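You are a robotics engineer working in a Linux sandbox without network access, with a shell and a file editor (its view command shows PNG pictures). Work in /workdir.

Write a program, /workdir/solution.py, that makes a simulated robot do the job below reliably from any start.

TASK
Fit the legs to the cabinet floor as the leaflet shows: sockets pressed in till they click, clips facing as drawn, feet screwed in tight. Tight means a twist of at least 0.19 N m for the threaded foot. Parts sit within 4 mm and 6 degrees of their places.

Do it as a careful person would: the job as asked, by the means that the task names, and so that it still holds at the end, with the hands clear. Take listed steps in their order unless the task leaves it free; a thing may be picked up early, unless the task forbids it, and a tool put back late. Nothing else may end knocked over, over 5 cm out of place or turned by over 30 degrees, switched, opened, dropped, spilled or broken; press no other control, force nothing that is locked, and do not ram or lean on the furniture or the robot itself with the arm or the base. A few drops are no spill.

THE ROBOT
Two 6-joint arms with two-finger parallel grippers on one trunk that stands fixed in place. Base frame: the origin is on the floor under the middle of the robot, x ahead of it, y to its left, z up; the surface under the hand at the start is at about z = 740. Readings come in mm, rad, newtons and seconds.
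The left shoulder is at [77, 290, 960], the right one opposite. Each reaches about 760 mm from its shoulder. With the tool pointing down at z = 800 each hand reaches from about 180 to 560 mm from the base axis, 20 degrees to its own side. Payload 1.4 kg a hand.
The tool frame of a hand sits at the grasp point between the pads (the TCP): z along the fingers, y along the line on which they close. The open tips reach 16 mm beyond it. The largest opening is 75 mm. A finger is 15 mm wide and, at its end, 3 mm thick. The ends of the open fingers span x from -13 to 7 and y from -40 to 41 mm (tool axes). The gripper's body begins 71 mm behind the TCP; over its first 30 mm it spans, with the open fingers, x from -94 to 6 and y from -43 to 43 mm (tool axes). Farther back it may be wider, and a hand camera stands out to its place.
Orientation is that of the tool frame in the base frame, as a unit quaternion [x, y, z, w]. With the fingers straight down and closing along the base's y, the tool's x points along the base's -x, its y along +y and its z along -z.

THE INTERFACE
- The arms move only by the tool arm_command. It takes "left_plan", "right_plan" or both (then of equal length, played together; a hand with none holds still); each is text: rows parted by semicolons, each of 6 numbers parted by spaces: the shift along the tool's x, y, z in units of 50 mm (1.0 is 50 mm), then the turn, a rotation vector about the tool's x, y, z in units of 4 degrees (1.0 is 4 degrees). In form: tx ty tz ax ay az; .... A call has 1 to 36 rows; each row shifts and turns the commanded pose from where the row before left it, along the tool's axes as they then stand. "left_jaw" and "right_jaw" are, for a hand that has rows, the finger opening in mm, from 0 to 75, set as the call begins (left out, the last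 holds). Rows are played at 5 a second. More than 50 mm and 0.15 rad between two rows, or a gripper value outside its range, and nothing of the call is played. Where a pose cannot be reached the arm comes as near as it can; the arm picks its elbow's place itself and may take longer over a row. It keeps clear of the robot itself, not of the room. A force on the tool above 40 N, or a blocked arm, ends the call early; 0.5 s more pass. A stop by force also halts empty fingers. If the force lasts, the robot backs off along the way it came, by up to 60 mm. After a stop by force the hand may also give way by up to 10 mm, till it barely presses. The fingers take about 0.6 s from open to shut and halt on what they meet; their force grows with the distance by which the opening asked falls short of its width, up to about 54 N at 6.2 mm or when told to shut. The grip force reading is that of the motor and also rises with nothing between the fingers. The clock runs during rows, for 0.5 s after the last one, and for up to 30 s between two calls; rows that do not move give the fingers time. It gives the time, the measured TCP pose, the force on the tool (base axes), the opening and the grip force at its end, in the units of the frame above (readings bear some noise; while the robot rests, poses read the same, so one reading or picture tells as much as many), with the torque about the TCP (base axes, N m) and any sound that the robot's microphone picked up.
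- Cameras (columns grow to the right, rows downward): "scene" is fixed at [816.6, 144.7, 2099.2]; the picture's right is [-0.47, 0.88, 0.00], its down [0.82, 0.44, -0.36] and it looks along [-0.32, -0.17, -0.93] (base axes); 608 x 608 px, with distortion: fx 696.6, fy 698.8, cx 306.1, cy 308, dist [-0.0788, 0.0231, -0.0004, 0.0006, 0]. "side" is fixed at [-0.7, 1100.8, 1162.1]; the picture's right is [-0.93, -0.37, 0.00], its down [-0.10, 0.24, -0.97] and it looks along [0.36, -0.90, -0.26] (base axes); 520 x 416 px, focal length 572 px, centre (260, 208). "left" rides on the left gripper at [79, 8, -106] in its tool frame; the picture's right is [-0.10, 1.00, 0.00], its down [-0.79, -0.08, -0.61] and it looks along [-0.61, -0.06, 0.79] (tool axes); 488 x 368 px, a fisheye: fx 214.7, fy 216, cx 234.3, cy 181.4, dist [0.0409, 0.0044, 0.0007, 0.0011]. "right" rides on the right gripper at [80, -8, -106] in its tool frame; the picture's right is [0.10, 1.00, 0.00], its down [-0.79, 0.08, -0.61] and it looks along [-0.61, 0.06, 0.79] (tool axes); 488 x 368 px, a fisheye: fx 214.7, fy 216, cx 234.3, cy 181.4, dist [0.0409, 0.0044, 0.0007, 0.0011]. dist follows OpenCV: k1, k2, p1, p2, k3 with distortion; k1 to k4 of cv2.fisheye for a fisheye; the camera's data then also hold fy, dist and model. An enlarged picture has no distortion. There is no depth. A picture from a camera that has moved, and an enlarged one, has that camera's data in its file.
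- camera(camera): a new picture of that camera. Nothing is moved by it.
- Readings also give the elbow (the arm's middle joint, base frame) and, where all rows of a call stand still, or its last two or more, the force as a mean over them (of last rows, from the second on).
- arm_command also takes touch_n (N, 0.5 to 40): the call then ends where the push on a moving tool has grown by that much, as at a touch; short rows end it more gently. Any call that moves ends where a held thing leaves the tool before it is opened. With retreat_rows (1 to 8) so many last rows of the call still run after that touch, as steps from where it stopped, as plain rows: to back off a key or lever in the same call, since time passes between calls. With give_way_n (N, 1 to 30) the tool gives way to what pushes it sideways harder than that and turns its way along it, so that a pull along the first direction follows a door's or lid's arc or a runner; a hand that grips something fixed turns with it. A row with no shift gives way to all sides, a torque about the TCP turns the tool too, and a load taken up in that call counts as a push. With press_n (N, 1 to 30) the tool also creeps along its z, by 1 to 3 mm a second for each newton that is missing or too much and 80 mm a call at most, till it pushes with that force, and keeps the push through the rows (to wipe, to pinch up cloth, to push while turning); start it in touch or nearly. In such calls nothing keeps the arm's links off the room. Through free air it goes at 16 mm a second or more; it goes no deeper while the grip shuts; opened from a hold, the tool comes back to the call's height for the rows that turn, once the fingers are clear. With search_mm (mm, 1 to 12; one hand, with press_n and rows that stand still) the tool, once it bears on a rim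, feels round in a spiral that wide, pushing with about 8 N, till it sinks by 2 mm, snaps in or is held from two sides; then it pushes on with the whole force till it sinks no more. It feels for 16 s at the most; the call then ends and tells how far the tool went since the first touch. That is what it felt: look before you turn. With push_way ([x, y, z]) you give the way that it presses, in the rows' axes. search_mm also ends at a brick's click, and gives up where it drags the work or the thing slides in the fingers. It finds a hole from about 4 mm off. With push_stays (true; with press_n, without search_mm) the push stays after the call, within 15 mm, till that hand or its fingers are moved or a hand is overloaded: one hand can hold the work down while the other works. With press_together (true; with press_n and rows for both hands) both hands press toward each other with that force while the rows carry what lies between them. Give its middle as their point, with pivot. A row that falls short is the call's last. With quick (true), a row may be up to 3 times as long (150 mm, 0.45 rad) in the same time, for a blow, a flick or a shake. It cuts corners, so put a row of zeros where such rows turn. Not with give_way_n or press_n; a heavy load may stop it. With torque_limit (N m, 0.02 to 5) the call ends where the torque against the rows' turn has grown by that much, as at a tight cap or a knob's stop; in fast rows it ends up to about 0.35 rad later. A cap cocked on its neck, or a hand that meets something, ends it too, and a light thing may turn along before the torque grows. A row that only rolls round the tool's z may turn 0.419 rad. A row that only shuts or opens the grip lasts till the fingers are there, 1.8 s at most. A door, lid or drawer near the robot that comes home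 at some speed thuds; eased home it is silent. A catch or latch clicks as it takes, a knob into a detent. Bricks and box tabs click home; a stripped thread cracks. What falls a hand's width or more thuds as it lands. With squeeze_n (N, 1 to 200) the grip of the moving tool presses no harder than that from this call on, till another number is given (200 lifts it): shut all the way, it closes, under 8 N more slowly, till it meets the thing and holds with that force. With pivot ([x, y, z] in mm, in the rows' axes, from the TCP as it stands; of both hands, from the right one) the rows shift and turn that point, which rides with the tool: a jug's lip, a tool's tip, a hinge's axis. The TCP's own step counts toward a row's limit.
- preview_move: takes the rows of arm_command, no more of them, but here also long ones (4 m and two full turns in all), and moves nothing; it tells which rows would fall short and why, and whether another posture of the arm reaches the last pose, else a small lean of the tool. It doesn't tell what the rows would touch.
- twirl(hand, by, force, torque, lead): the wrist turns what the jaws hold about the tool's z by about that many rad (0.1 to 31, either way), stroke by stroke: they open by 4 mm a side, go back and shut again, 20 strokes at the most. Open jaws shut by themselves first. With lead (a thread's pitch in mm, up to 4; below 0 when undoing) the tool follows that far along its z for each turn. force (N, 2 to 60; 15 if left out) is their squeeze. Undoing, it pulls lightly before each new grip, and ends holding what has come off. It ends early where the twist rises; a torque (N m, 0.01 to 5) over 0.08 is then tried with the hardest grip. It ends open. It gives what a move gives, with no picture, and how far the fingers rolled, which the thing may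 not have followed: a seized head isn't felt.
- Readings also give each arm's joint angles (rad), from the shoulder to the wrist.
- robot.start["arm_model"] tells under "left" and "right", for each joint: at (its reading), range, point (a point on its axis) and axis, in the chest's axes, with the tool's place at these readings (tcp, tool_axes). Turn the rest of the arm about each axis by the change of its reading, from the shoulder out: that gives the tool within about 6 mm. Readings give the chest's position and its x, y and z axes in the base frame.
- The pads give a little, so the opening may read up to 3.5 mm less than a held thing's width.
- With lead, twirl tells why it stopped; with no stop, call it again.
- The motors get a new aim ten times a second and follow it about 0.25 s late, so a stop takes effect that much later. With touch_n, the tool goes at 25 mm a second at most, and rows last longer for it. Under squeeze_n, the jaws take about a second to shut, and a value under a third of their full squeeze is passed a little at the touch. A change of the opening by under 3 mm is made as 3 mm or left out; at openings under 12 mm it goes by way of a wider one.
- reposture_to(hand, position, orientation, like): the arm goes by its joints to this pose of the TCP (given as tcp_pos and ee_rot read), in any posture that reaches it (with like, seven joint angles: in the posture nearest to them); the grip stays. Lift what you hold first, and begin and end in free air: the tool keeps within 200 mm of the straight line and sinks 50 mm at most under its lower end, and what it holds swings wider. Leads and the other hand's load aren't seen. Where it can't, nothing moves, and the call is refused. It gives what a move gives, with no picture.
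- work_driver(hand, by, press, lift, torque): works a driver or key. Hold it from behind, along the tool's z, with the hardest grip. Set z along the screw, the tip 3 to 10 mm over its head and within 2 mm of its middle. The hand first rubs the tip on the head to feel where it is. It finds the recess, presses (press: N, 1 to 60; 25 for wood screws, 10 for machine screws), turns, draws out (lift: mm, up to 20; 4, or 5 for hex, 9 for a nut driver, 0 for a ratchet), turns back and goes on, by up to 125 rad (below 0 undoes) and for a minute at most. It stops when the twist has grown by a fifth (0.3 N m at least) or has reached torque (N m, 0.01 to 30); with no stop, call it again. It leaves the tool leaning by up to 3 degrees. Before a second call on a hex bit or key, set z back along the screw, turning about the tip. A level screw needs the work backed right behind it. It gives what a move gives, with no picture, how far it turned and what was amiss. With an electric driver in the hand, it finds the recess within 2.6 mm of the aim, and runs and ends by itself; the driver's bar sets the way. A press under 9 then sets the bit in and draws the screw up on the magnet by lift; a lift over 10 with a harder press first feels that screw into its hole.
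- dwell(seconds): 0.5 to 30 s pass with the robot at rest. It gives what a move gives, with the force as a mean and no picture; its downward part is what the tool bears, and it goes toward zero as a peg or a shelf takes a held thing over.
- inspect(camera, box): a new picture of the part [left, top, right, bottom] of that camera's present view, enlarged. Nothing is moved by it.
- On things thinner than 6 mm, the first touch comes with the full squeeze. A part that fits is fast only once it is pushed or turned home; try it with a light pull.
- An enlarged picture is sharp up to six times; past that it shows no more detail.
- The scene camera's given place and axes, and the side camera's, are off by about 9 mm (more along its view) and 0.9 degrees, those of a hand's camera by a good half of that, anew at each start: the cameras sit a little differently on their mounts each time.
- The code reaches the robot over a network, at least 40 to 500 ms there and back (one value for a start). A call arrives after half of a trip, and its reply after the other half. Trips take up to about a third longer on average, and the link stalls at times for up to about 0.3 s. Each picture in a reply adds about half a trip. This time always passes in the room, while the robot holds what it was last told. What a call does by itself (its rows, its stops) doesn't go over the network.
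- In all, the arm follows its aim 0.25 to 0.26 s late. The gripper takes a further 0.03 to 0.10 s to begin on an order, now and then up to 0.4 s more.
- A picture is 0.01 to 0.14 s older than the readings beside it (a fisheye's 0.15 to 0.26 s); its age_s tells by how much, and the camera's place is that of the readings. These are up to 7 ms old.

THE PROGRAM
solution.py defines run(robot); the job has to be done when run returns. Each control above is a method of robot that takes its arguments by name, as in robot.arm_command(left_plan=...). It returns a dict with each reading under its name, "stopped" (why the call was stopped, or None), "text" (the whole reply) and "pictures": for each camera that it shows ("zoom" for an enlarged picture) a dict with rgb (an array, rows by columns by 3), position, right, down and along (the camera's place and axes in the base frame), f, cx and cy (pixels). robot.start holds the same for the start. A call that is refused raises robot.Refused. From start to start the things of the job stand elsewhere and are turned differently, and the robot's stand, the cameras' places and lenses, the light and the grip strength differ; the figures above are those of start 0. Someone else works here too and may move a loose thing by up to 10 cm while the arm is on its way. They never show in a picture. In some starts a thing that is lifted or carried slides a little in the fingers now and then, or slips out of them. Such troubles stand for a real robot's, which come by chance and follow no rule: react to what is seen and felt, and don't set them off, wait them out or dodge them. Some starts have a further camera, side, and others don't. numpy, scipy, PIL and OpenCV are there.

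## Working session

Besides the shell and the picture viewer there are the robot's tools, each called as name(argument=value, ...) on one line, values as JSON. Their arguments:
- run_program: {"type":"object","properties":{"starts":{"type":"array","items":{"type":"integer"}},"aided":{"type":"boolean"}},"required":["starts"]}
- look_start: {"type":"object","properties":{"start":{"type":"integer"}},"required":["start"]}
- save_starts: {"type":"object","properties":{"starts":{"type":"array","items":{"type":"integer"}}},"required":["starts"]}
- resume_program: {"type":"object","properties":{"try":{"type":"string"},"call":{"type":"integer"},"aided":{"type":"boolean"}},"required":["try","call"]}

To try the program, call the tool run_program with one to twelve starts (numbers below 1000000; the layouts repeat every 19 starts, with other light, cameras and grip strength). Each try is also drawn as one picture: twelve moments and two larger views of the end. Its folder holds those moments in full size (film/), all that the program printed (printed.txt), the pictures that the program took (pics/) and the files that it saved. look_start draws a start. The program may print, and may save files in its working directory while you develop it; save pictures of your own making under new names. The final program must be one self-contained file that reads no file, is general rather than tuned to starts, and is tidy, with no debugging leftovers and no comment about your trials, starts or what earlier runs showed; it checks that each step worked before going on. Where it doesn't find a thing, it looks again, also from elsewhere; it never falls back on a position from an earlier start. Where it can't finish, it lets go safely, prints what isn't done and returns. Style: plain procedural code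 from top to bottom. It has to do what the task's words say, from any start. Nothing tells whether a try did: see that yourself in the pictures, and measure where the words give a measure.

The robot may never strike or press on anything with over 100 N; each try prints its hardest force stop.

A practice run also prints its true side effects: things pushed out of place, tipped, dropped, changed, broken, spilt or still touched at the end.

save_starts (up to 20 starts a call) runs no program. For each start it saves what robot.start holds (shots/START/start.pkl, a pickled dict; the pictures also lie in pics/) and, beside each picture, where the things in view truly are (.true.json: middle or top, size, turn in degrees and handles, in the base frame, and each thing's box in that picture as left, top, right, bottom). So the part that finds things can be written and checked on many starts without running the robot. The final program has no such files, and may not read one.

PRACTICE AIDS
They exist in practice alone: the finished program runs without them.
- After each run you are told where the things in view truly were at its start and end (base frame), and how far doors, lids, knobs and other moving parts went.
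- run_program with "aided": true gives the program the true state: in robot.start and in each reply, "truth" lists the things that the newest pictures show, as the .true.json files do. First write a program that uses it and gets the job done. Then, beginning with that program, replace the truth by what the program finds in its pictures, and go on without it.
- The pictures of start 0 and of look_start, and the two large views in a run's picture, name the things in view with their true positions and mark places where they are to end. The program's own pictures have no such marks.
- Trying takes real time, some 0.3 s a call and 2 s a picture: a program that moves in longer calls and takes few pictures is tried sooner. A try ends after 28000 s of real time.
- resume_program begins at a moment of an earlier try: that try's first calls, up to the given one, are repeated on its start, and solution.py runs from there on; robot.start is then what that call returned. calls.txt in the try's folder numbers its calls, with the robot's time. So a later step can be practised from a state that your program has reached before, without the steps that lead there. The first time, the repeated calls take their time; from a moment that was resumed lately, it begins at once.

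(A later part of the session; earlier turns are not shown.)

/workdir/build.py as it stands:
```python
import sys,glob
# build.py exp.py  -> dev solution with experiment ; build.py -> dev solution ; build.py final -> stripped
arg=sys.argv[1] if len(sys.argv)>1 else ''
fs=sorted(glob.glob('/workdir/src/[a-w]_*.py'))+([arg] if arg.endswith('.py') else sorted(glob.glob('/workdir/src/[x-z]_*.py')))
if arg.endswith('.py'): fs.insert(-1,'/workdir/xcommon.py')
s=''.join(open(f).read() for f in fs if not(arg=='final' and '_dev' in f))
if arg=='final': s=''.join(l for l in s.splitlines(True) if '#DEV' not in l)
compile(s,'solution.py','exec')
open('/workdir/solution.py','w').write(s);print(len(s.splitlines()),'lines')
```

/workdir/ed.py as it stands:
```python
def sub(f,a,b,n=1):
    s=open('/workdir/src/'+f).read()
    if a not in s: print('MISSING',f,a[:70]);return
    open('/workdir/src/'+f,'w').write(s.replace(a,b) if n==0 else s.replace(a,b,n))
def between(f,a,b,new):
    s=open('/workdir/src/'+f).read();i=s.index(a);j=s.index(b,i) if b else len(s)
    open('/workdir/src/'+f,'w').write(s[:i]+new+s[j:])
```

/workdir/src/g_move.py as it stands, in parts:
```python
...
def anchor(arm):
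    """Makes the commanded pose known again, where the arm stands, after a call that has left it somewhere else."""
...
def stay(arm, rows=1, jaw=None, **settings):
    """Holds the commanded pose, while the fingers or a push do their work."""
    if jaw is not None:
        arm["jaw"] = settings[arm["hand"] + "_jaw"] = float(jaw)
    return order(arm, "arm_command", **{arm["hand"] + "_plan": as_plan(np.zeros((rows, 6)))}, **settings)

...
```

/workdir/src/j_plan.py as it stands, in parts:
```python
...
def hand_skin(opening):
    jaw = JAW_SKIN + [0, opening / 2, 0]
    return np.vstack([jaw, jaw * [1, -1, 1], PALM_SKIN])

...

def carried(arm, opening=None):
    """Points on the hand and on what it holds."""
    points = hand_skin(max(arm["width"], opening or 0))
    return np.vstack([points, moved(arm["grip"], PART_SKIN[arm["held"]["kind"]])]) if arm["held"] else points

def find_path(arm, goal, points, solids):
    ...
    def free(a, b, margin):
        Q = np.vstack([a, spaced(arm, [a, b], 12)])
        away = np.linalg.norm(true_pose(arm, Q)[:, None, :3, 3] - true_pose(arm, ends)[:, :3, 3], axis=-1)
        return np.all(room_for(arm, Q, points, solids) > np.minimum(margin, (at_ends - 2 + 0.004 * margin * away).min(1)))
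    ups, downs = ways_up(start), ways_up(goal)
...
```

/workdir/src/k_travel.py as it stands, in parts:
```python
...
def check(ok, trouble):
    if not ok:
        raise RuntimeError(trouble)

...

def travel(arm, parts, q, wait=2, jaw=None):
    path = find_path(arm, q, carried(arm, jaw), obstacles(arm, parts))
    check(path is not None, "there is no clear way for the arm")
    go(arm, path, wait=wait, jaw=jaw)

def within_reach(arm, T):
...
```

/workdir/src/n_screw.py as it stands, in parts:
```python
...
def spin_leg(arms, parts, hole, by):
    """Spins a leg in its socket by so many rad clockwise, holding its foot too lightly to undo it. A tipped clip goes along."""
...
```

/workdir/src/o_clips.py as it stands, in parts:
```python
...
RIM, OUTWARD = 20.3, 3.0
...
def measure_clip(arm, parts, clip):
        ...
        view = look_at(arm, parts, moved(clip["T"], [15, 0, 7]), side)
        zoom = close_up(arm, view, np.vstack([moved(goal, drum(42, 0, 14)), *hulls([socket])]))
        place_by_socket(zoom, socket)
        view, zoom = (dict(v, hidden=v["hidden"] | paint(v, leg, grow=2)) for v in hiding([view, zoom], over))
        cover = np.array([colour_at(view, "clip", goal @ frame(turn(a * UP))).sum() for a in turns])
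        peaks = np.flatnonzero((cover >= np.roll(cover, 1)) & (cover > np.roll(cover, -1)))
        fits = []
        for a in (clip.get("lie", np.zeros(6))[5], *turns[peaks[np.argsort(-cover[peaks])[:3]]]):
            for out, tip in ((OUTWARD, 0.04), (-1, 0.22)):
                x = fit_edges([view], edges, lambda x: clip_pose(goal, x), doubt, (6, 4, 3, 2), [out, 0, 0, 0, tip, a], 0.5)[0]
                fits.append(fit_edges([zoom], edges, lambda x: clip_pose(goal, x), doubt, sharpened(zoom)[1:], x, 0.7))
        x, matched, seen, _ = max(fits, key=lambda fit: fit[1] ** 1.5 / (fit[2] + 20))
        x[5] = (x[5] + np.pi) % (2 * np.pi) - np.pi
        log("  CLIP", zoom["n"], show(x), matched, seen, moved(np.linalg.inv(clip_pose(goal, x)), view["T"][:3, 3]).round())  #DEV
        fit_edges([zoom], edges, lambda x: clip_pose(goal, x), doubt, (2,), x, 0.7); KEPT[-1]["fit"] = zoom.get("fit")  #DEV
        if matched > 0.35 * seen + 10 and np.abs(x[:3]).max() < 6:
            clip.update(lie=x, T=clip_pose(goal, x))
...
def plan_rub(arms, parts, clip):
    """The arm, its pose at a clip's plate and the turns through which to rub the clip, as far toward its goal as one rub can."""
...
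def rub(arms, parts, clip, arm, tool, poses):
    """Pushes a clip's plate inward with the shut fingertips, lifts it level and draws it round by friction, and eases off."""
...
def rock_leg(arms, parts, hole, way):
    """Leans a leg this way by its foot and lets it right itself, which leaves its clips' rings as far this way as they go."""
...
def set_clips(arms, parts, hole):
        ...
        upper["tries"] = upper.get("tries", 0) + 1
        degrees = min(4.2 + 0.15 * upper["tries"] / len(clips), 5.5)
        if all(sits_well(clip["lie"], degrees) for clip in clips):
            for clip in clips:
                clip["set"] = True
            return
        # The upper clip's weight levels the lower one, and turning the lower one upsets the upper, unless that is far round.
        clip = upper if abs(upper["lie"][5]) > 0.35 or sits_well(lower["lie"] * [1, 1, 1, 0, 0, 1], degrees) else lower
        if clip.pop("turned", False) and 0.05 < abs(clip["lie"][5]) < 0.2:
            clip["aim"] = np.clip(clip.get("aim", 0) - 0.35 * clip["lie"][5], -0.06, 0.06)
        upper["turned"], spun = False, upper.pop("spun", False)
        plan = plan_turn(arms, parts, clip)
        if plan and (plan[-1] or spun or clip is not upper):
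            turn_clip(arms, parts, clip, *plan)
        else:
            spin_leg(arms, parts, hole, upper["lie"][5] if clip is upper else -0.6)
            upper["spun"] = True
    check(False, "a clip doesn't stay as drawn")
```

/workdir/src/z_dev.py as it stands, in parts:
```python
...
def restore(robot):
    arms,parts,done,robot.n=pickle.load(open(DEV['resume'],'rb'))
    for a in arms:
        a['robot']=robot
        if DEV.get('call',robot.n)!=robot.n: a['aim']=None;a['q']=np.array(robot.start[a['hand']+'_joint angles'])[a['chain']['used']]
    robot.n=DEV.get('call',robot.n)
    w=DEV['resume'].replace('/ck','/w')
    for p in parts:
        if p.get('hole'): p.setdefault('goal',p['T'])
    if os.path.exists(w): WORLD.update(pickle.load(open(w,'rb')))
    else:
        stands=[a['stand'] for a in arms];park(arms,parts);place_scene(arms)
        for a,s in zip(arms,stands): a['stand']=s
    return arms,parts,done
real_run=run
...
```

```bash
cd /workdir; cat ed.py; python3 - <<'E'
from ed import *
f='src/o_clips.py'
between(f,'''        if clip.pop("turned", False)''','''    check(False, "a clip doesn't stay as drawn")''','''        plan = plan_rub(arms, parts, clip)
        if not plan:
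            spin_leg(arms, parts, hole, upper["lie"][5] if clip is upper else -0.6)
            continue
        if clip is not lower and abs(clip["lie"][5]) < 0.35:
            rock_leg(arms, parts, hole, clip["goal"][:3, 0])
        rub(arms, parts, clip, *plan)
''')
sub(f,'for out, tip in ((OUTWARD, 0.04), (-1, 0.22)):','for out, tip in ((-1, 0), (0, 0.24)):')
E
tail -32 src/o_clips.py; for s in 47 49 53 60 61 65; do grep -h "LEG end" runs/041_start$s/log.txt | sed 's/.*LEG end//' | grep 'c(' | sed 's/ t(.*f(.*)//; s/f(.*//' | tr '\n' '|'; echo; done
```

```text
def sub(f,a,b,n=1):
    s=open('/workdir/src/'+f).read()
    if a not in s: print('MISSING',f,a[:70]);return
    open('/workdir/src/'+f,'w').write(s.replace(a,b) if n==0 else s.replace(a,b,n))
def between(f,a,b,new):
    s=open('/workdir/src/'+f).read();i=s.index(a);j=s.index(b,i) if b else len(s)
    open('/workdir/src/'+f,'w').write(s[:i]+new+s[j:])

def set_clips(arms, parts, hole):
    """Brings a leg's clips, which screwing drags round and tips, level and to face as drawn."""
    clips = sorted((p for p in parts if p["kind"] == "clip" and p.get("hole") == hole), key=lambda p: p["goal"][2, 3])
    lower, upper = clips[0], clips[-1]
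    arm = arms[int(hole[1] < 0)]
    for clip in clips:
        clip["rounds"] = clip.get("rounds", 0) + 1
    for _ in range(8 * len(clips)):
        park(arms, parts, arm)
        follow_floor(arms, parts)
        for clip in clips[::-1]:
            measure_clip(arm, parts, clip)
        leg_state(hole, "seen")  #DEV
        upper["tries"] = upper.get("tries", 0) + 1
        degrees = min(4.2 + 0.15 * upper["tries"] / len(clips), 5.5)
        if all(sits_well(clip["lie"], degrees) for clip in clips):
            for clip in clips:
                clip["set"] = True
            return
        # The upper clip's weight levels the lower one, and turning the lower one upsets the upper, unless that is far round.
        clip = upper if abs(upper["lie"][5]) > 0.35 or sits_well(lower["lie"] * [1, 1, 1, 0, 0, 1], degrees) else lower
        if clip.pop("turned", False) and 0.05 < abs(clip["lie"][5]) < 0.2:
            clip["aim"] = np.clip(clip.get("aim", 0) - 0.35 * clip["lie"][5], -0.06, 0.06)
        upper["turned"], spun = False, upper.pop("spun", False)
        plan = plan_turn(arms, parts, clip)
        if plan and (plan[-1] or spun or clip is not upper):
            turn_clip(arms, parts, clip, *plan)
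        else:
            spin_leg(arms, parts, hole, upper["lie"][5] if clip is upper else -0.6)
            upper["spun"] = True
    check(False, "a clip doesn't stay as drawn")
 c(0 17 z798 t5 y179)| c(1 13 z800 t0 y176) c(-17 -1 z812 t4 y-88)| c(-16 1 z799 t2 y-91)|
 c(0 17 z798 t5 y-179)| c(1 13 z800 t0 y177) c(-16 -1 z812 t3 y-90)| c(-17 1 z799 t3 y-94)|
 c(0 16 z798 t6 y180)| c(1 13 z800 t0 y176) c(-16 1 z813 t4 y-91)| c(-16 0 z798 t5 y-91)|
 c(0 16 z799 t3 y180)| c(1 13 z800 t0 y175) c(-16 0 z813 t2 y-89)| c(-17 -1 z798 t5 y-87)|
 c(0 16 z798 t5 y180)| c(-1 15 z800 t0 y-180) c(-16 0 z812 t5 y-89)| c(-16 0 z798 t4 y-89)|
 c(0 16 z798 t5 y-180)| c(1 14 z799 t3 y176) c(-16 2 z813 t2 y-93)| c(-17 1 z799 t4 y-91)|Traceback (most recent call last):
  File "<stdin>", line 3, in <module>
  File "/workdir/ed.py", line 6, in between
    s=open('/workdir/src/'+f).read();i=s.index(a);j=s.index(b,i) if b else len(s)
      ~~~~^^^^^^^^^^^^^^^^^^^
FileNotFoundError: [Errno 2] No such file or directory: '/workdir/src/src/o_clips.py'
```

```bash
cd /workdir; python3 - <<'E'
from ed import *
f='o_clips.py'
between(f,'''        if clip.pop("turned", False)''','''    check(False, "a clip doesn't stay as drawn")''','''        plan = plan_rub(arms, parts, clip)
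        if not plan:
            spin_leg(arms, parts, hole, upper["lie"][5] if clip is upper else -0.6)
            continue
        if clip is not lower and abs(clip["lie"][5]) < 0.35:
            rock_leg(arms, parts, hole, clip["goal"][:3, 0])
        rub(arms, parts, clip, *plan)
''')
sub(f,'for out, tip in ((OUTWARD, 0.04), (-1, 0.22)):','for out, tip in ((-1, 0), (0, 0.24)):')
f='j_plan.py'
sub(f,'np.minimum(margin, (at_ends - 2 + 0.004 * margin * away).min(1)))','np.minimum(margin, np.minimum(at_ends - 2 + 0.5 * away, np.maximum(at_ends - 2, 0) + 0.004 * margin * away).min(1)))')
sub(f,'''def carried(arm, opening=None):
    """Points on the hand and on what it holds."""
    points = hand_skin(max(arm["width"], opening or 0))''','''def carried(arm, opening=None):
    """Points on the hand and on what it holds."""
    points = hand_skin(max(arm["width"], opening or 0))''')
f='k_travel.py'
sub(f,'''def travel(arm, parts, q, wait=2, jaw=None):
''','''def travel(arm, parts, q, wait=2, jaw=None):
    if jaw is not None and jaw < arm["width"] - 3:
        anchor(arm)
        stay(arm, 3, jaw, squeeze_n=20)
''')
E
mv exp.py exp_rub044.py; python3 build.py; cat xl.sh lg.sh; cat dev.json
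```

```text
1955 lines
#!/bin/bash
# xl.sh run pattern : compact experiment log
grep -E "$2|Error|STOP|SETB" runs/$1/log.txt | sed -E 's/^#([0-9]+) t[0-9]+ c[0-9]+ +/\1 /; s/ z(774|849)//g; s/(t\([^)]*) y-?[0-9]+\)/\1)/g; s/ Q .*//; s/f\(([^ ]* [^ ]*).*/f(\1)/; s/LEG //' | cut -c1-${3:-150}
#!/bin/bash
# lg.sh run pattern [width] : compact log lines
grep -hE "$2" /workdir/runs/$1*/log.txt | sed -E 's/^#([0-9]+) t[0-9]+ c[0-9]+ +/\1 /; s/ Q \[[^]]*\]//; s/ [lr] \[[^]]*\] F/ F/; s/ f\([^)]*\)//; s/ +/ /g' | cut -c1-${3:-120}
{"until":99,"tmax":4200,"vary":0,"resume":"/workdir/runs/041_start49/ck885.pkl","start":49}
```

resume_program(try="041_start49", call=885, aided=true)

```text
start 49: the program ran to its end; ended at 1712 s after 0 calls; force stops 0; side effects: none; picture: runs/045_start49/film.png
truly, at the start (base frame, mm): leg tube middle [390.0, 419.0, 804.0], turned -97.0 degrees; leg tube middle [478.0, -217.0, 804.0], turned -90.0 degrees; leg tube middle [479.0, 307.0, 804.0], turned 141.0 degrees; leg tube middle [544.0, -217.0, 804.0], turned -90.0 degrees; kickboard clip middle [331.0, 466.0, 759.0], turned 173.0 degrees; kickboard clip middle [302.0, -315.0, 759.0], turned -92.0 degrees; kickboard clip middle [485.0, 470.0, 759.0], turned 70.0 degrees; kickboard clip middle [367.0, -311.0, 759.0], turned -7.0 degrees; leg socket middle [315.0, 317.0, 772.0], turned -90.0 degrees; threaded foot middle [560.0, 472.0, 774.0], turned 86.0 degrees; leg socket middle [315.0, -227.0, 772.0], turned -90.0 degrees; threaded foot middle [472.0, -300.0, 774.0], turned -90.0 degrees; leg socket middle [400.0, 317.0, 772.0], turned -90.0 degrees; threaded foot middle [555.0, 390.0, 774.0], turned -90.0 degrees; leg socket middle [400.0, -227.0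, 772.0], turned -90.0 degrees; threaded foot middle [555.0, -300.0, 774.0], turned -90.0 degrees
truly, at the end (base frame, mm): leg tube middle [521.0, 205.0, 826.0], turned -22.0 degrees; leg tube middle [521.0, -116.0, 826.0], turned 51.0 degrees; leg tube middle [351.0, 205.0, 826.0], turned -29.0 degrees; leg tube middle [350.0, -115.0, 826.0], turned 137.0 degrees; kickboard clip middle [535.0, 207.0, 809.0], turned 100.0 degrees; kickboard clip middle [339.0, 212.0, 823.0], turned -119.0 degrees; kickboard clip middle [353.0, 217.0, 807.0], turned 169.0 degrees; kickboard clip middle [348.0, -101.0, 809.0], turned -174.0 degrees; leg socket middle [521.0, 204.0, 779.0], turned 172.0 degrees; threaded foot middle [351.0, 205.0, 871.0], turned -110.0 degrees; leg socket middle [521.0, -116.0, 779.0], turned 16.0 degrees; threaded foot middle [521.0, -116.0, 871.0], turned 51.0 degrees; leg socket middle [351.0, 205.0, 779.0], turned -175.0 degrees; threaded foot middle [521.0, 205.0, 871.0], turned 6.0 degrees; leg socket middle [351.0, -115.0, 779.0], turned -160.0 degrees; threaded foot middle [350.0, -115.0, 871.0], turned 152.0 degrees
Traceback (most recent call last):
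  File "solution.py", line 1952, in run
    try: work(*restore(DEV['robot'])) if DEV.get('resume') else real_run(DEV['robot'])
         ~~~~^^^^^^^^^^^^^^^^^^^^^^^^
TypeError: work() takes 2 positional arguments but 3 were given
```

```bash
cd /workdir; sed -i 's/    return arms,parts,done$/    return arms,parts/' src/z_dev.py; python3 build.py
```

```text
1955 lines
```

resume_program(try="041_start49", call=885, aided=true)

```text
start 49: the program ran to its end; ended at 2643 s after 449 calls; force stops 0; side effects: none; picture: runs/046_start49/film.png
truly, at the start (base frame, mm): leg tube middle [390.0, 419.0, 804.0], turned -97.0 degrees; leg tube middle [478.0, -217.0, 804.0], turned -90.0 degrees; leg tube middle [479.0, 307.0, 804.0], turned 141.0 degrees; leg tube middle [544.0, -217.0, 804.0], turned -90.0 degrees; kickboard clip middle [331.0, 466.0, 759.0], turned 173.0 degrees; kickboard clip middle [302.0, -315.0, 759.0], turned -92.0 degrees; kickboard clip middle [485.0, 470.0, 759.0], turned 70.0 degrees; kickboard clip middle [367.0, -311.0, 759.0], turned -7.0 degrees; leg socket middle [315.0, 317.0, 772.0], turned -90.0 degrees; threaded foot middle [560.0, 472.0, 774.0], turned 86.0 degrees; leg socket middle [315.0, -227.0, 772.0], turned -90.0 degrees; threaded foot middle [472.0, -300.0, 774.0], turned -90.0 degrees; leg socket middle [400.0, 317.0, 772.0], turned -90.0 degrees; threaded foot middle [555.0, 390.0, 774.0], turned -90.0 degrees; leg socket middle [400.0, -227.0, 772.0], turned -90.0 degrees; threaded foot middle [555.0, -300.0, 774.0], turned -90.0 degrees
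truly, at the end (base frame, mm): leg tube middle [521.0, 204.0, 826.0], turned 58.0 degrees; leg tube middle [521.0, -116.0, 826.0], turned 51.0 degrees; leg tube middle [352.0, 204.0, 826.0], turned -28.0 degrees; leg tube middle [351.0, -116.0, 826.0], turned 140.0 degrees; kickboard clip middle [522.0, 216.0, 807.0], turned 178.0 degrees; kickboard clip middle [340.0, 205.0, 821.0], turned -95.0 degrees; kickboard clip middle [352.0, 217.0, 807.0], turned 178.0 degrees; kickboard clip middle [339.0, -116.0, 807.0], turned -87.0 degrees; leg socket middle [521.0, 204.0, 779.0], turned 172.0 degrees; threaded foot middle [352.0, 204.0, 871.0], turned -110.0 degrees; leg socket middle [521.0, -116.0, 779.0], turned 16.0 degrees; threaded foot middle [521.0, -116.0, 871.0], turned 51.0 degrees; leg socket middle [351.0, 204.0, 779.0], turned -175.0 degrees; threaded foot middle [521.0, 204.0, 871.0], turned 86.0 degrees; leg socket middle [351.0, -116.0, 779.0], turned -160.0 degrees; threaded foot middle [351.0, -116.0, 871.0], turned 154.0 degrees
```

```bash
cd /workdir; ./xl.sh 046_start49 "RUB|ROCK|SPIN|LEG|CLIP|lifted|drawn" 140 | sed -E 's/ F \[.*//; s/ x \[.*over/ over/; s/ [lr] \[[^]]*\]$//' | awk '{printf "%s\n",$0}' | head -150
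```

```text
892 CLIP 892 (-0.5 0.2 -0.4 | 0.2 14.4 -83.2) 226 259 [105.  -0. 195.]
895 CLIP 895 (-0.7 0.8 -0.1 | 1.3 14.8 -83.7) 129 133 [ -20. -173.  139.]
896 seen c(-3 14 z796 t16 y-174) t(-1 0 t0) f(-1 0)
896 RUB (-85.0, -160.0) 800.0 right 10 over 2.0 rise 5.9
903 lifted [-0.6 -0.6 -1.5]
904 lifted c(-2 11 z801 t1 y-174) t(0 -1 t0) f(0 -1)
907 drawn [-1.3  2.2 -2. ]
908 drawn c(-12 -1 z800 t0 y-86) t(0 -1 t0) f(0 -1)
911 left c(-12 -1 z800 t0 y-87) t(0 -1 t0) f(0 -1)
915 CLIP 915 (-1.6 0.2 -0.0 | 0.4 -0.6 3.8) 141 153 [-11. -78. 150.]
916 seen c(-12 -1 z800 t0 y-87) t(0 -1 t0) f(0 -1)
924 CLIP 924 (1.4 -0.0 -0.8 | -0.0 12.8 -79.5) 109 120 [-197.   49.   93.]
927 CLIP 927 (-0.5 0.7 -0.4 | 1.1 12.6 -80.1) 146 175 [  9. -79. 148.]
928 seen c(14 3 z796 t14 y100) t(0 1 t0) f(0 1)
928 SPIN (85.0, 160.0) left 15 -80
938 spun c(9 12 z796 t13 y142) t(0 1 t0) f(0 1)
943 CLIP 943 (-0.4 -0.3 0.1 | 0.3 12.9 -37.8) 130 151 [-59. -87. 135.]
944 seen c(9 12 z796 t13 y142) t(0 1 t0) f(0 1)
944 RUB (85.0, 160.0) 800.0 left 5 over 2.0 rise 5.3
951 lifted [-0.8 -0.4 -1. ]
952 lifted c(8 10 z800 t0 y141) t(0 0 t0) f(0 0)
954 drawn [-1.3  1.8  0.2]
955 drawn c(1 12 z800 t0 y174) t(0 0 t0) f(0 0)
958 left c(1 12 z800 t1 y178) t(0 0 t0) f(0 0)
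962 CLIP 962 (-1.6 -0.0 0.1 | 1.4 1.5 -1.8) 124 153 [  9.  93. 147.]
963 seen c(1 12 z800 t1 y178) t(0 0 t0) f(0 0)
968 CLIP 968 (-1.1 -0.3 0.2 | -0.8 15.7 -28.9) 117 139 [-97. 136. 144.]
971 CLIP 971 (-0.1 -0.4 0.2 | 1.3 0.3 -10.2) 139 165 [ 30. -77. 153.]
972 seen c(2 12 z800 t0 y169) c(-12 7 z809 t16 y-119) t(0 0 t0) f(0 0)
972 RUB (-85.0, 160.0) 814.0 left 4 over 2.0 rise 6.2
980 lifted [-0.4  0.2 -1.2]
981 lifted c(3 12 z800 t0 y169) c(-9 5 z814 t1 y-119) t(1 -1 t1) f(2 -1)
982 drawn [ 0.2 -1.1 -3.4]
983 drawn c(3 12 z800 t0 y170) c(-11 0 z813 t2 y-95) t(1 -1 t0) f(1 -1)
986 left c(3 12 z800 t0 y170) c(-13 0 z811 t10 y-95) t(0 -1 t0) f(0 -1)
990 CLIP 990 (-0.5 -0.4 0.0 | -2.7 14.0 -4.5) 137 156 [-39. 140. 162.]
993 CLIP 993 (-0.1 -0.2 0.2 | 2.5 0.4 -10.0) 162 172 [  14. -105.  196.]
994 seen c(3 12 z800 t0 y170) c(-14 1 z809 t15 y-94) t(-1 -1 t0) f(-1 -1)
994 RUB (-85.0, 160.0) 800.0 left 3 over 2.0 rise 1.6
1000 lifted [-1.1 -1.2 -0.7]
1001 lifted c(2 11 z800 t0 y167) c(-14 0 z810 t15 y-94) t(-1 -1 t0) f(-1 -1)
1002 drawn [-1.5 -4.   0. ]
1003 drawn c(2 10 z800 t1 y168) c(-15 0 z809 t15 y-94) t(-1 -2 t1) f(-1 -2)
1006 left c(2 11 z800 t0 y169) c(-14 0 z810 t15 y-92) t(-1 -1 t0) f(-1 -1)
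1010 CLIP 1010 (-0.5 0.4 0.0 | -2.0 13.8 -2.6) 115 138 [-54. 168. 130.]
1013 CLIP 1013 (-1.6 -0.1 -0.1 | 1.3 0.7 -10.4) 136 155 [ 28. -79. 151.]
1014 seen c(2 11 z800 t0 y169) c(-14 0 z810 t15 y-92) t(-1 -1 t0) f(-1 -1)
1014 RUB (-85.0, 160.0) 800.0 left 3 over 2.0 rise 1.7
1020 lifted [-1.6 -0.9  0.5]
1021 lifted c(2 11 z800 t0 y169) c(-14 0 z810 t15 y-92) t(-1 -1 t0) f(-1 -1)
1022 drawn [-1.4 -1.7 -0.8]
1023 drawn c(0 12 z800 t0 y175) c(-14 -1 z811 t13 y-88) t(-1 0 t0) f(-1 0)
1026 left c(0 12 z800 t0 y178) c(-14 -1 z810 t13 y-84) t(-1 0 t0) f(-1 0)
1030 CLIP 1030 (-0.3 -0.1 0.0 | -2.7 12.0 5.9) 159 183 [-10. 102. 199.]
1033 CLIP 1033 (-1.5 0.1 0.4 | 0.7 0.3 -1.7) 123 147 [ 18. -86. 151.]
1034 seen c(0 12 z800 t0 y178) c(-14 -1 z810 t13 y-84) t(-1 0 t0) f(-1 0)
1034 ROCK (-85.0, 160.0) left
1042 rocked c(-1 13 z800 t0 y179) c(-15 -1 z809 t16 y-83) t(-1 0 t2) f(-3 0)
1045 righted c(0 13 z800 t0 y-180) c(-13 -1 z810 t14 y-82) t(0 0 t0) f(0 0)
1045 RUB (-85.0, 160.0) 814.0 left 2 over 2.0 rise 5.0
1054 lifted [-0.7 -2.3 -0.6]
1055 lifted c(0 14 z800 t0 y-180) c(-11 0 z814 t1 y-87) t(1 1 t1) f(2 1)
1056 drawn [-1.1 -1.7 -1.2]
1057 drawn c(0 14 z800 t0 y-180) c(-11 1 z814 t1 y-92) t(1 1 t1) f(2 1)
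1060 left c(0 14 z800 t0 y-180) c(-12 1 z814 t0 y-94) t(0 1 t0) f(0 1)
1064 CLIP 1064 (-0.8 -0.1 0.1 | -0.4 -2.4 -4.4) 108 137 [ -9.  82. 156.]
1067 CLIP 1067 (0.2 -0.1 -0.3 | 1.4 0.1 0.8) 152 164 [   8. -143.  173.]
1068 seen c(0 14 z800 t0 y-180) c(-12 1 z814 t0 y-94) t(0 1 t0) f(0 1)
1068 ROCK (-85.0, 160.0) left
1076 rocked c(-1 13 z800 t0 y178) c(-15 2 z810 t17 y-96) t(-1 1 t1) f(-2 1)
1079 righted c(0 13 z800 t0 y179) c(-14 2 z810 t15 y-97) t(0 1 t0) f(0 1)
1079 RUB (-85.0, 160.0) 814.0 left 2 over 2.0 rise 1.5
1085 lifted [ 0.9 -0.1 -1.9]
1086 lifted c(1 14 z800 t0 y180) c(-13 2 z811 t12 y-96) t(1 1 t0) f(1 1)
1087 drawn [ 0.9 -2.  -2.7]
1088 drawn c(1 14 z800 t0 y-180) c(-12 2 z811 t11 y-96) t(1 1 t0) f(1 1)
1091 left c(1 14 z800 t0 y-180) c(-13 2 z811 t10 y-96) t(1 1 t0) f(1 1)
1095 CLIP 1095 (-0.3 0.5 -0.1 | 1.4 13.5 -8.0) 122 145 [-45. 150. 152.]
1098 CLIP 1098 (-0.3 -0.5 0.4 | 0.8 0.2 -1.2) 127 154 [ 21. -84. 151.]
1099 seen c(0 13 z800 t0 y178) c(-14 2 z809 t14 y-98) t(0 0 t0) f(0 0)
1099 ROCK (-85.0, 160.0) left
1107 rocked c(-1 13 z800 t0 y178) c(-15 3 z809 t17 y-100) t(-2 1 t2) f(-3 1)
1110 righted c(0 14 z800 t0 y179) c(-14 3 z810 t15 y-100) t(0 1 t0) f(0 1)
1110 RUB (-85.0, 160.0) 814.0 left 2 over 2.0 rise 5.5
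1116 lifted [-0.3  2.3  0.3]
1117 lifted c(1 14 z800 t0 y179) c(-11 2 z813 t2 y-98) t(1 1 t0) f(1 0)
1118 drawn [-0.4  1.5  0.3]
1119 drawn c(1 14 z800 t0 y179) c(-11 2 z814 t0 y-98) t(1 1 t0) f(1 1)
1122 left c(1 14 z800 t0 y179) c(-11 2 z814 t0 y-98) t(1 1 t0) f(1 0)
1126 CLIP 1126 (-0.7 -0.1 -0.2 | 1.1 15.1 -8.3) 120 144 [-50. 151. 152.]
1129 CLIP 1129 (0.3 -0.8 0.1 | 1.1 0.4 -0.5) 139 171 [ 12. -82. 152.]
1130 seen c(1 14 z800 t0 y179) c(-14 3 z809 t16 y-98) t(0 1 t0) f(0 1)
1130 ROCK (-85.0, 160.0) left
1137 rocked c(0 13 z800 t0 y178) c(-15 3 z809 t17 y-100) t(-1 1 t2) f(-2 1)
1140 righted c(0 13 z800 t0 y179) c(-14 3 z810 t14 y-100) t(0 1 t0) f(0 1)
1140 RUB (-85.0, 160.0) 814.0 right 2 over 2.0 rise 6.0
1149 lifted [-1.7 -1.   1.7]
1150 lifted c(0 13 z800 t0 y179) c(-12 3 z813 t3 y-100) t(0 1 t0) f(0 1)
1151 drawn [-1.1  0.4 -0. ]
1152 drawn c(0 13 z800 t0 y179) c(-11 2 z814 t0 y-98) t(0 1 t0) f(0 1)
1155 left c(0 13 z800 t0 y179) c(-11 2 z814 t0 y-98) t(0 1 t0) f(0 1)
1162 CLIP 1162 (-1.5 -0.3 -0.2 | -0.4 -0.2 -8.3) 133 149 [ -3. 148. 168.]
1165 CLIP 1165 (0.1 -0.6 0.0 | 1.1 0.3 -0.6) 133 167 [ 18. -87. 151.]
1166 seen c(0 13 z800 t0 y179) c(-11 2 z814 t0 y-98) t(0 1 t0) f(0 1)
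1166 ROCK (-85.0, 160.0) left
1173 rocked c(0 13 z800 t0 y178) c(-14 3 z809 t16 y-101) t(-1 0 t2) f(-2 1)
1176 righted c(0 13 z800 t0 y178) c(-14 3 z810 t15 y-100) t(0 0 t0) f(0 0)
1176 RUB (-85.0, 160.0) 814.0 left 2 over 2.0 rise 1.5
1185 lifted [-1.3 -1.1 -1.3]
1186 lifted c(1 13 z800 t0 y179) c(-12 3 z812 t6 y-100) t(1 0 t0) f(1 0)
1187 drawn [-1.5 -1.3 -2.9]
1188 drawn c(1 13 z800 t0 y179) c(-11 1 z814 t1 y-96) t(1 0 t0) f(1 0)
1191 left c(1 13 z800 t0 y179) c(-11 1 z814 t1 y-96) t(1 0 t0) f(1 0)
1195 CLIP 1195 (-1.2 0.4 -0.0 | -0.5 -1.4 -6.6) 109 138 [-11.  79. 155.]
1198 CLIP 1198 (-0.2 -0.7 -0.1 | 1.4 0.1 -0.3) 143 160 [  15. -144.  173.]
1199 seen c(1 13 z800 t0 y179) c(-11 1 z814 t1 y-96) t(1 0 t0) f(1 0)
1199 ROCK (-85.0, 160.0) left
1207 rocked c(0 13 z800 t0 y177) c(-15 2 z809 t17 y-100) t(-1 0 t2) f(-3 0)
1210 righted c(0 13 z800 t0 y178) c(-14 2 z810 t14 y-99) t(0 0 t0) f(0 0)
1210 RUB (-85.0, 160.0) 814.0 left 2 over 2.0 rise 1.5
1218 lifted [ 0.5  0.4 -2.6]
1219 lifted c(1 13 z800 t0 y179) c(-12 2 z811 t12 y-97) t(1 0 t0) f(1 0)
1220 drawn [ 0.6 -1.8 -3.7]
1221 drawn c(1 13 z800 t0 y179) c(-12 1 z811 t12 y-96) t(1 0 t1) f(1 0)
1224 left c(1 13 z800 t0 y179) c(-13 1 z809 t15 y-96) t(1 0 t0) f(1 0)
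1228 CLIP 1228 (-1.5 1.3 0.0 | 0.2 14.5 -7.0) 99 140 [-55.  82. 137.]
1231 CLIP 1231 (-0.1 -1.2 -0.1 | 1.2 -0.0 -0.4) 150 167 [  14. -143.  172.]
1232 seen c(1 13 z800 t0 y179) c(-13 1 z809 t15 y-96) t(1 0 t0) f(1 0)
1232 ROCK (-85.0, 160.0) left
1240 rocked c(0 13 z800 t0 y176) c(-15 2 z809 t17 y-98) t(-1 0 t2) f(-2 0)
1243 righted c(0 13 z800 t0 y177) c(-14 2 z809 t15 y-99) t(0 1 t0) f(0 1)
1243 RUB (-85.0, 160.0) 814.0 right 2 over 2.0 rise 5.8
1251 lifted [-1.3 -0.8  0.8]
1252 lifted c(1 13 z800 t0 y177) c(-12 3 z813 t5 y-98) t(0 1 t0) f(0 1)
1253 drawn [-1.8 -0.3 -0.7]
1254 drawn c(1 13 z800 t0 y177) c(-12 2 z814 t0 y-97) t(0 1 t0) f(0 1)
1257 left c(1 13 z800 t0 y177) c(-12 2 z814 t0 y-97) t(0 1 t0) f(0 1)
1264 CLIP 1264 (-1.2 -0.5 -0.2 | -0.5 -0.5 -7.3) 133 148 [ -0. 148. 170.]
1267 CLIP 1267 (-0.1 -0.3 0.2 | 0.8 0.2 -2.5) 124 145 [ 19. -85. 153.]
1268 seen c(1 13 z800 t0 y177) c(-12 2 z814 t0 y-97) t(0 1 t0) f(0 1)
1268 ROCK (-85.0, 160.0) left
1275 rocked c(0 13 z800 t0 y176) c(-15 3 z809 t17 y-101) t(-1 1 t2) f(-3 1)
1278 righted c(0 13 z800 t0 y177) c(-13 3 z810 t14 y-100) t(0 0 t0) f(0 0)
1278 RUB (-85.0, 160.0) 814.0 left 2 over 2.0 rise 1.5
1284 lifted [ 0.2 -1.5 -2. ]
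1285 lifted c(1 14 z800 t0 y178) c(-12 3 z811 t13 y-99) t(1 0 t0) f(1 0)
1286 drawn [ 0.4 -2.9 -1.8]
1287 drawn c(2 13 z800 t0 y179) c(-12 2 z811 t11 y-96) t(1 0 t1) f(2 0)
1290 left c(2 13 z800 t0 y179) c(-12 1 z811 t10 y-95) t(1 0 t0) f(1 0)
1294 CLIP 1294 (-0.4 0.6 -0.1 | 1.2 14.5 -8.3) 124 147 [-47. 149. 154.]
```

```bash
cd /workdir
grep -l preview x*.py exp*.py an*.py src_old*/* 2>/dev/null; grep -rh -m3 -i "would\|reach" runs/033*/log.txt | cut -c1-400 | head; sed -n 75,108p src/d_shapes.py; grep -h "robot's body" runs/041*/log.txt | cut -c1-260 | head -12
```

```text
x11.py
def finger_pieces(opening):
    """Both fingers in the tool frame, from sections of (z, back x, front x, thickness)."""
    rings = [[(x, opening / 2 + y, z) for x in (back, front) for y in (0, thick)] for z, back, front, thick in FINGER]
    return [np.array(a + b) * [1, side, 1] for side in (-1, 1) for a, b in zip(rings, rings[1:])]

def jaw_pieces(opening):
    return finger_pieces(opening) + [block(-70, 12, side * opening / 2, side * (opening / 2 + 26), -68, -54) for side in (-1, 1)]

PALM = [block(-70, 11, -43, 43, -68, -58), block(-94, 6, -43, 43, -101, -68), drum(32, -200, -90, 12) - [44, 0, 0]]
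CAMERA = [block(74, 100, -22, 22, -130, -102), block(0, 85, -12, 12, -122, -110)]

def bench_edges(eye, holes):
    """Edges of the floor and its board that eye can see, in the floor's frame: places, outward ways, layers."""
    parts = []
    def line(a, b, z, way, layer, step, T=np.eye(4)):
        n = int(np.hypot(b[0] - a[0], b[1] - a[1]) / step)
        P = np.linspace([*a, z], [*b, z], n + 2)[1:-1]
        parts.append(np.column_stack([moved(T, P), np.tile([*T[:3, :2] @ way, layer], (n, 1))]))
    white = FLOOR_Y - GREEN
    for s in (-1, 1):
        line((s * FLOOR_X, -FLOOR_Y), (s * FLOOR_X, white), FLOOR_Z, (s, 0), BLUE, 5)
    line((-FLOOR_X, -FLOOR_Y), (FLOOR_X, -FLOOR_Y), FLOOR_Z, (0, -1), BLUE, 4)
    line((-FLOOR_X, white), (FLOOR_X, white), FLOOR_Z, (0, 1), BLUE, 4)
    x0, x1, y0, y1 = BOARD
    for a, b, way in (((x0, y0), (x0, y1), (-1, 0)), ((x1, y0), (x1, y1), (1, 0)),
                      ((x0, y0), (x1, y0), (0, -1)), ((x0, y1), (x1, y1), (0, 1))):
        line(a, b, BOARD_Z, way, GREY, 6, WORLD["bench"])
    for x, y in holes:
        way = drum(1, 0, 0, 24)[:24]
        parts.append(np.column_stack([HOLE_R * way + [x, y, FLOOR_Z], -way, np.full(24, BLUE)]))
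    E = np.vstack(parts)
    through = E[:, :2] + (eye[:2] - E[:, :2]) * (FLOOR_Z + 2 - BOARD_Z) / (eye[2] - BOARD_Z)
    E = E[(E[:, 2] > BOARD_Z) | np.any(np.abs(through) > [FLOOR_X + 2, FLOOR_Y + 2], 1)]
    return E[:, :3], E[:, 3:6], E[:, 6].astype(int)
#51 t97 c21 STOP None ["left hand out of reach, approached as far as the arm can: row 1 (row 1: the arm would meet the robot's body; short by 14.0 mm and 0.035 rad)"]
#53 t99 c21 STOP None ["left hand out of reach, approached as far as the arm can: row 2 (row 2: the arm would meet the robot's body; short by 8.0 mm and 0.0 rad)"]
#55 t101 c21 STOP None ["left hand out of reach, approached as far as the arm can: row 1 (row 1: the arm would meet the robot's body; short by 4.0 mm and 0.017 rad)"]
#57 t103 c21 STOP None ["left hand out of reach, approached as far as the arm can: row 1 (row 1: the arm would meet the robot's body; short by 3.0 mm and 0.0 rad)"]
#1334 t2757 c170 STOP None ["left hand out of reach, approached as far as the arm can: row 6 (row 6: the arm would meet the robot's body; short by 4.0 mm and 0.017 rad)"]
#1427 t2952 c182 STOP None ["right hand out of reach, approached as far as the arm can: row 3 (row 3: the arm would meet the robot's body; short by 5.0 mm and 0.0 rad)"]
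#1463 t3023 c186 STOP None ["right hand out of reach, approached as far as the arm can: row 18 (row 18: the arm would meet the robot's body; short by 6.0 mm and 0.07 rad)"]
#1733 t3578 c216 STOP None ["right hand out of reach, approached as far as the arm can: row 26 (row 26: the arm would meet the robot's body; short by 6.0 mm and 0.035 rad)"]
#1746 t3605 c218 STOP None ["right hand out of reach, approached as far as the arm can: row 20 (row 20: the arm would meet the robot's body; short by 1.0 mm and 0.052 rad)"]
#1518 t2922 c133 STOP None ["right hand out of reach, approached as far as the arm can: row 2 (row 2: the arm would meet the robot's body; short by 5.0 mm and 0.0 rad)"]
#1824 t3530 c176 STOP None ["left hand out of reach, approached as far as the arm can: row 2 (row 2: the arm would meet the robot's body; short by 6.0 mm and 0.0 rad)"]
#1252 t2367 c131 STOP None ["right hand out of reach, approached as far as the arm can: row 3 (row 3: the arm would meet the robot's body; short by 6.0 mm and 0.0 rad)"]grep: runs/033*/log.txt: No such file or directory
```

```bash
cd /workdir; cat src/a_kin.py | sed -n 1,102p
```

```text
import itertools

import cv2
import numpy as np
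from scipy.spatial import ConvexHull
from scipy.spatial.transform import Rotation as Rot

UP = np.array([0.0, 0.0, 1.0])

def frame(R=np.eye(3), p=(0, 0, 0)):
    T = np.zeros(np.broadcast_shapes(np.shape(R)[:-2], np.shape(p)[:-1]) + (4, 4))
    T[..., :3, :3] = R
    T[..., :3, 3] = p
    T[..., 3, 3] = 1
    return T

def turn(v):
    v = np.array(v, float)
    return Rot.from_rotvec(v.reshape(-1, 3)).as_matrix().reshape(v.shape + (3,))

def turn_of(R):
    return Rot.from_matrix(np.reshape(R, (-1, 3, 3))).as_rotvec().reshape(np.shape(R)[:-1])

def unit(v):
    return v / (np.linalg.norm(v, axis=-1, keepdims=True) + 1e-12)

def moved(T, P):
    P = np.asarray(P, float)
    return P @ np.swapaxes(T[..., :3, :3], -1, -2) + (T[..., None, :3, 3] if P.ndim > 1 else T[..., :3, 3])

def nudge(x):
    return frame(turn(x[..., 3:]), x[..., :3])

def gap(A, B):
    """The nudge, in A's axes, that takes frame A to frame B."""
    D = np.linalg.inv(A) @ B
    return np.concatenate([D[..., :3, 3], turn_of(D[..., :3, :3])], -1)

def raised(T, by):
    return frame(p=np.multiply.outer(by, UP)) @ T

def drawn_back(T, by):
    return T @ frame(p=np.multiply.outer(by, -UP))

def read_chain(start, hand):
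    model = start["arm_model"][hand]
    used = [i for i, a in enumerate(model["axis"]) if np.linalg.norm(a) > 0.5]
    origin = np.round(np.array(start["chest position"], float))
    axis, point = unit(np.array(model["axis"], float)[used]), np.array(model["point"])[used] + origin
    twist = np.zeros((6, 4, 4))
    twist[:, :3, :3] = np.cross(np.eye(3), axis[:, None])
    twist[:, :3, 3] = np.cross(point, axis)
    axes = Rot.from_matrix(np.array(model["tool_axes"], float).T).as_matrix()
    chain = {"used": used, "at": np.array(model["at"])[used], "range": np.array(model["range"])[used],
             "point": point, "axis": axis, "twist": twist, "tool": frame(axes, np.array(model["tcp"]) + origin)}
    return dict(chain, upright=skeleton(chain, np.zeros(6)))

def skeleton(chain, q):
    """The tool's pose, and the axis of each joint with a point on it."""
    d = (q - chain["at"])[..., None, None]
    links = np.eye(4) + np.sin(d) * chain["twist"] + (1 - np.cos(d)) * (chain["twist"] @ chain["twist"])
    for i in range(1, 6):
        links[..., i, :, :] = links[..., i - 1, :, :] @ links[..., i, :, :]
    axes = (links[..., :3, :3] @ chain["axis"][..., None])[..., 0]
    points = (links[..., :3, :3] @ chain["point"][..., None])[..., 0] + links[..., :3, 3]
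    return links[..., 5, :, :] @ chain["tool"], axes, points

def forward(chain, q):
    """The tool's pose and its Jacobian in the base's axes."""
    T, axes, points = skeleton(chain, q)
    return T, np.swapaxes(np.concatenate([np.cross(axes, T[..., None, :3, 3] - points), axes], -1), -1, -2)

def solve_joints(chain, goal):
    """Closed-form joint angles of an arm with a turning base, three parallel hinges and two wrist joints."""
    T, axes, points = chain["upright"]
    base, shoulder, elbow, hinge = points[:4]
    wrist = np.array([points[5, 0], base[1], points[5, 2]])
    x, y, z = np.moveaxis(moved(goal @ np.linalg.inv(T), wrist) - base, -1, 0)
    heading = np.arctan2(y, x)
    M = turn(np.multiply.outer(-heading, UP)) @ goal[..., :3, :3] @ T[:3, :3].T
    s = np.sign(axes[4, 0])
    slant = np.arctan2(s * M[..., 0, 1], s * M[..., 2, 1]) % (2 * np.pi)
    last, fore, upper = wrist[2] - hinge[2], (hinge - elbow)[[0, 2]], elbow[2] - shoulder[2]
    out = np.hypot(x, y) + base[0] - shoulder[0] - last * np.sin(slant)
    up = z + base[2] - shoulder[2] - last * np.cos(slant)
    length = np.hypot(*fore)
    bend = np.arccos(np.clip((out ** 2 + up ** 2 - upper ** 2 - length ** 2) / (2 * upper * length), -1, 1))
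    q2 = np.arctan2(out, up) - np.arctan2(length * np.sin(bend), upper + length * np.cos(bend))
    q3 = bend - np.arctan2(*fore)
    return np.stack([heading * np.sign(axes[0, 2]), q2, q3, slant - q2 - q3, np.arccos(np.clip(M[..., 1, 1], -1, 1)),
                     np.arctan2(s * M[..., 1, 0], -s * M[..., 1, 2])], -1)

def inverse(chain, goal):
    """Joint angles for one pose or many, with the small skews of the true axes worked in."""
    q = solve_joints(chain, goal)
    better = solve_joints(chain, goal @ np.linalg.inv(skeleton(chain, q)[0]) @ goal)
    return np.where(np.abs(better - q).max(-1, keepdims=True) < 0.05, better, q)

def leeway(chain, q):
    """How far the tightest joint is from its stop, or the arm from full stretch or fold; below 0 is out of reach."""
    stops = np.minimum(q - chain["range"][:, 0], chain["range"][:, 1] - q).min(-1)
    return np.minimum.reduce([stops, (q[..., 2] - 0.45) / 2, 3.3 + q[..., 1] - q[..., 2]])
```

```bash
cd /workdir; cat x11.py | head -40; ls runs | grep ^033; head -c 1500 runs/033*/printed.txt
```

```text
def run(robot):
    import os,pickle
    k=int(os.getcwd().split('start')[-1].split('_')[0].split('/')[0]) if 'start' in os.getcwd() else int(robot.start['left_tcp_pos'][0])
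    arms=[make_arm(robot,h,np.eye(4)) for h in('left','right')]
    for a in arms: play(a,[PARKED],jaw=75)
    rng=np.random.default_rng(k);out=[];solids=TRUNK
    for a in arms:
        s=a['side'];play(a,[joints_for(a,pointing([330,s*230,960],0,0))],wait=2)
        A=skeleton(a['chain'],a['aim'])[0]
        N=20000;P=np.column_stack([rng.uniform(150,360,N),s*rng.uniform(-60,520,N),rng.uniform(760,980,N)])
        T=pointing(P,rng.uniform(-140,140,N),rng.uniform(-40,70,N));Q=joints_for(a,T);ok=leeway(a['chain'],Q)>0.07;T,Q=T[ok],Q[ok]
        room=clearance(moved(T,hand_skin(75)),solids,200.);i=np.flatnonzero((room>0)&((room<45)|(Q[:,2]>2.3)&(room<120)))[:260]
        for t,q in zip(T[i],Q[i]):
            try: r=robot.preview_move(**{a['hand']+'_plan':as_plan([gap(A,t)])})['text']
            except robot.Refused as e: r='REFUSED '+str(e)
            out.append((a['hand'],t,q,r))
        play(a,[PARKED])
    pickle.dump(out,open('prev.pkl','wb'))
033_start14
033_start6
==> runs/033_start14/printed.txt <==

==> runs/033_start6/printed.txt <==
```

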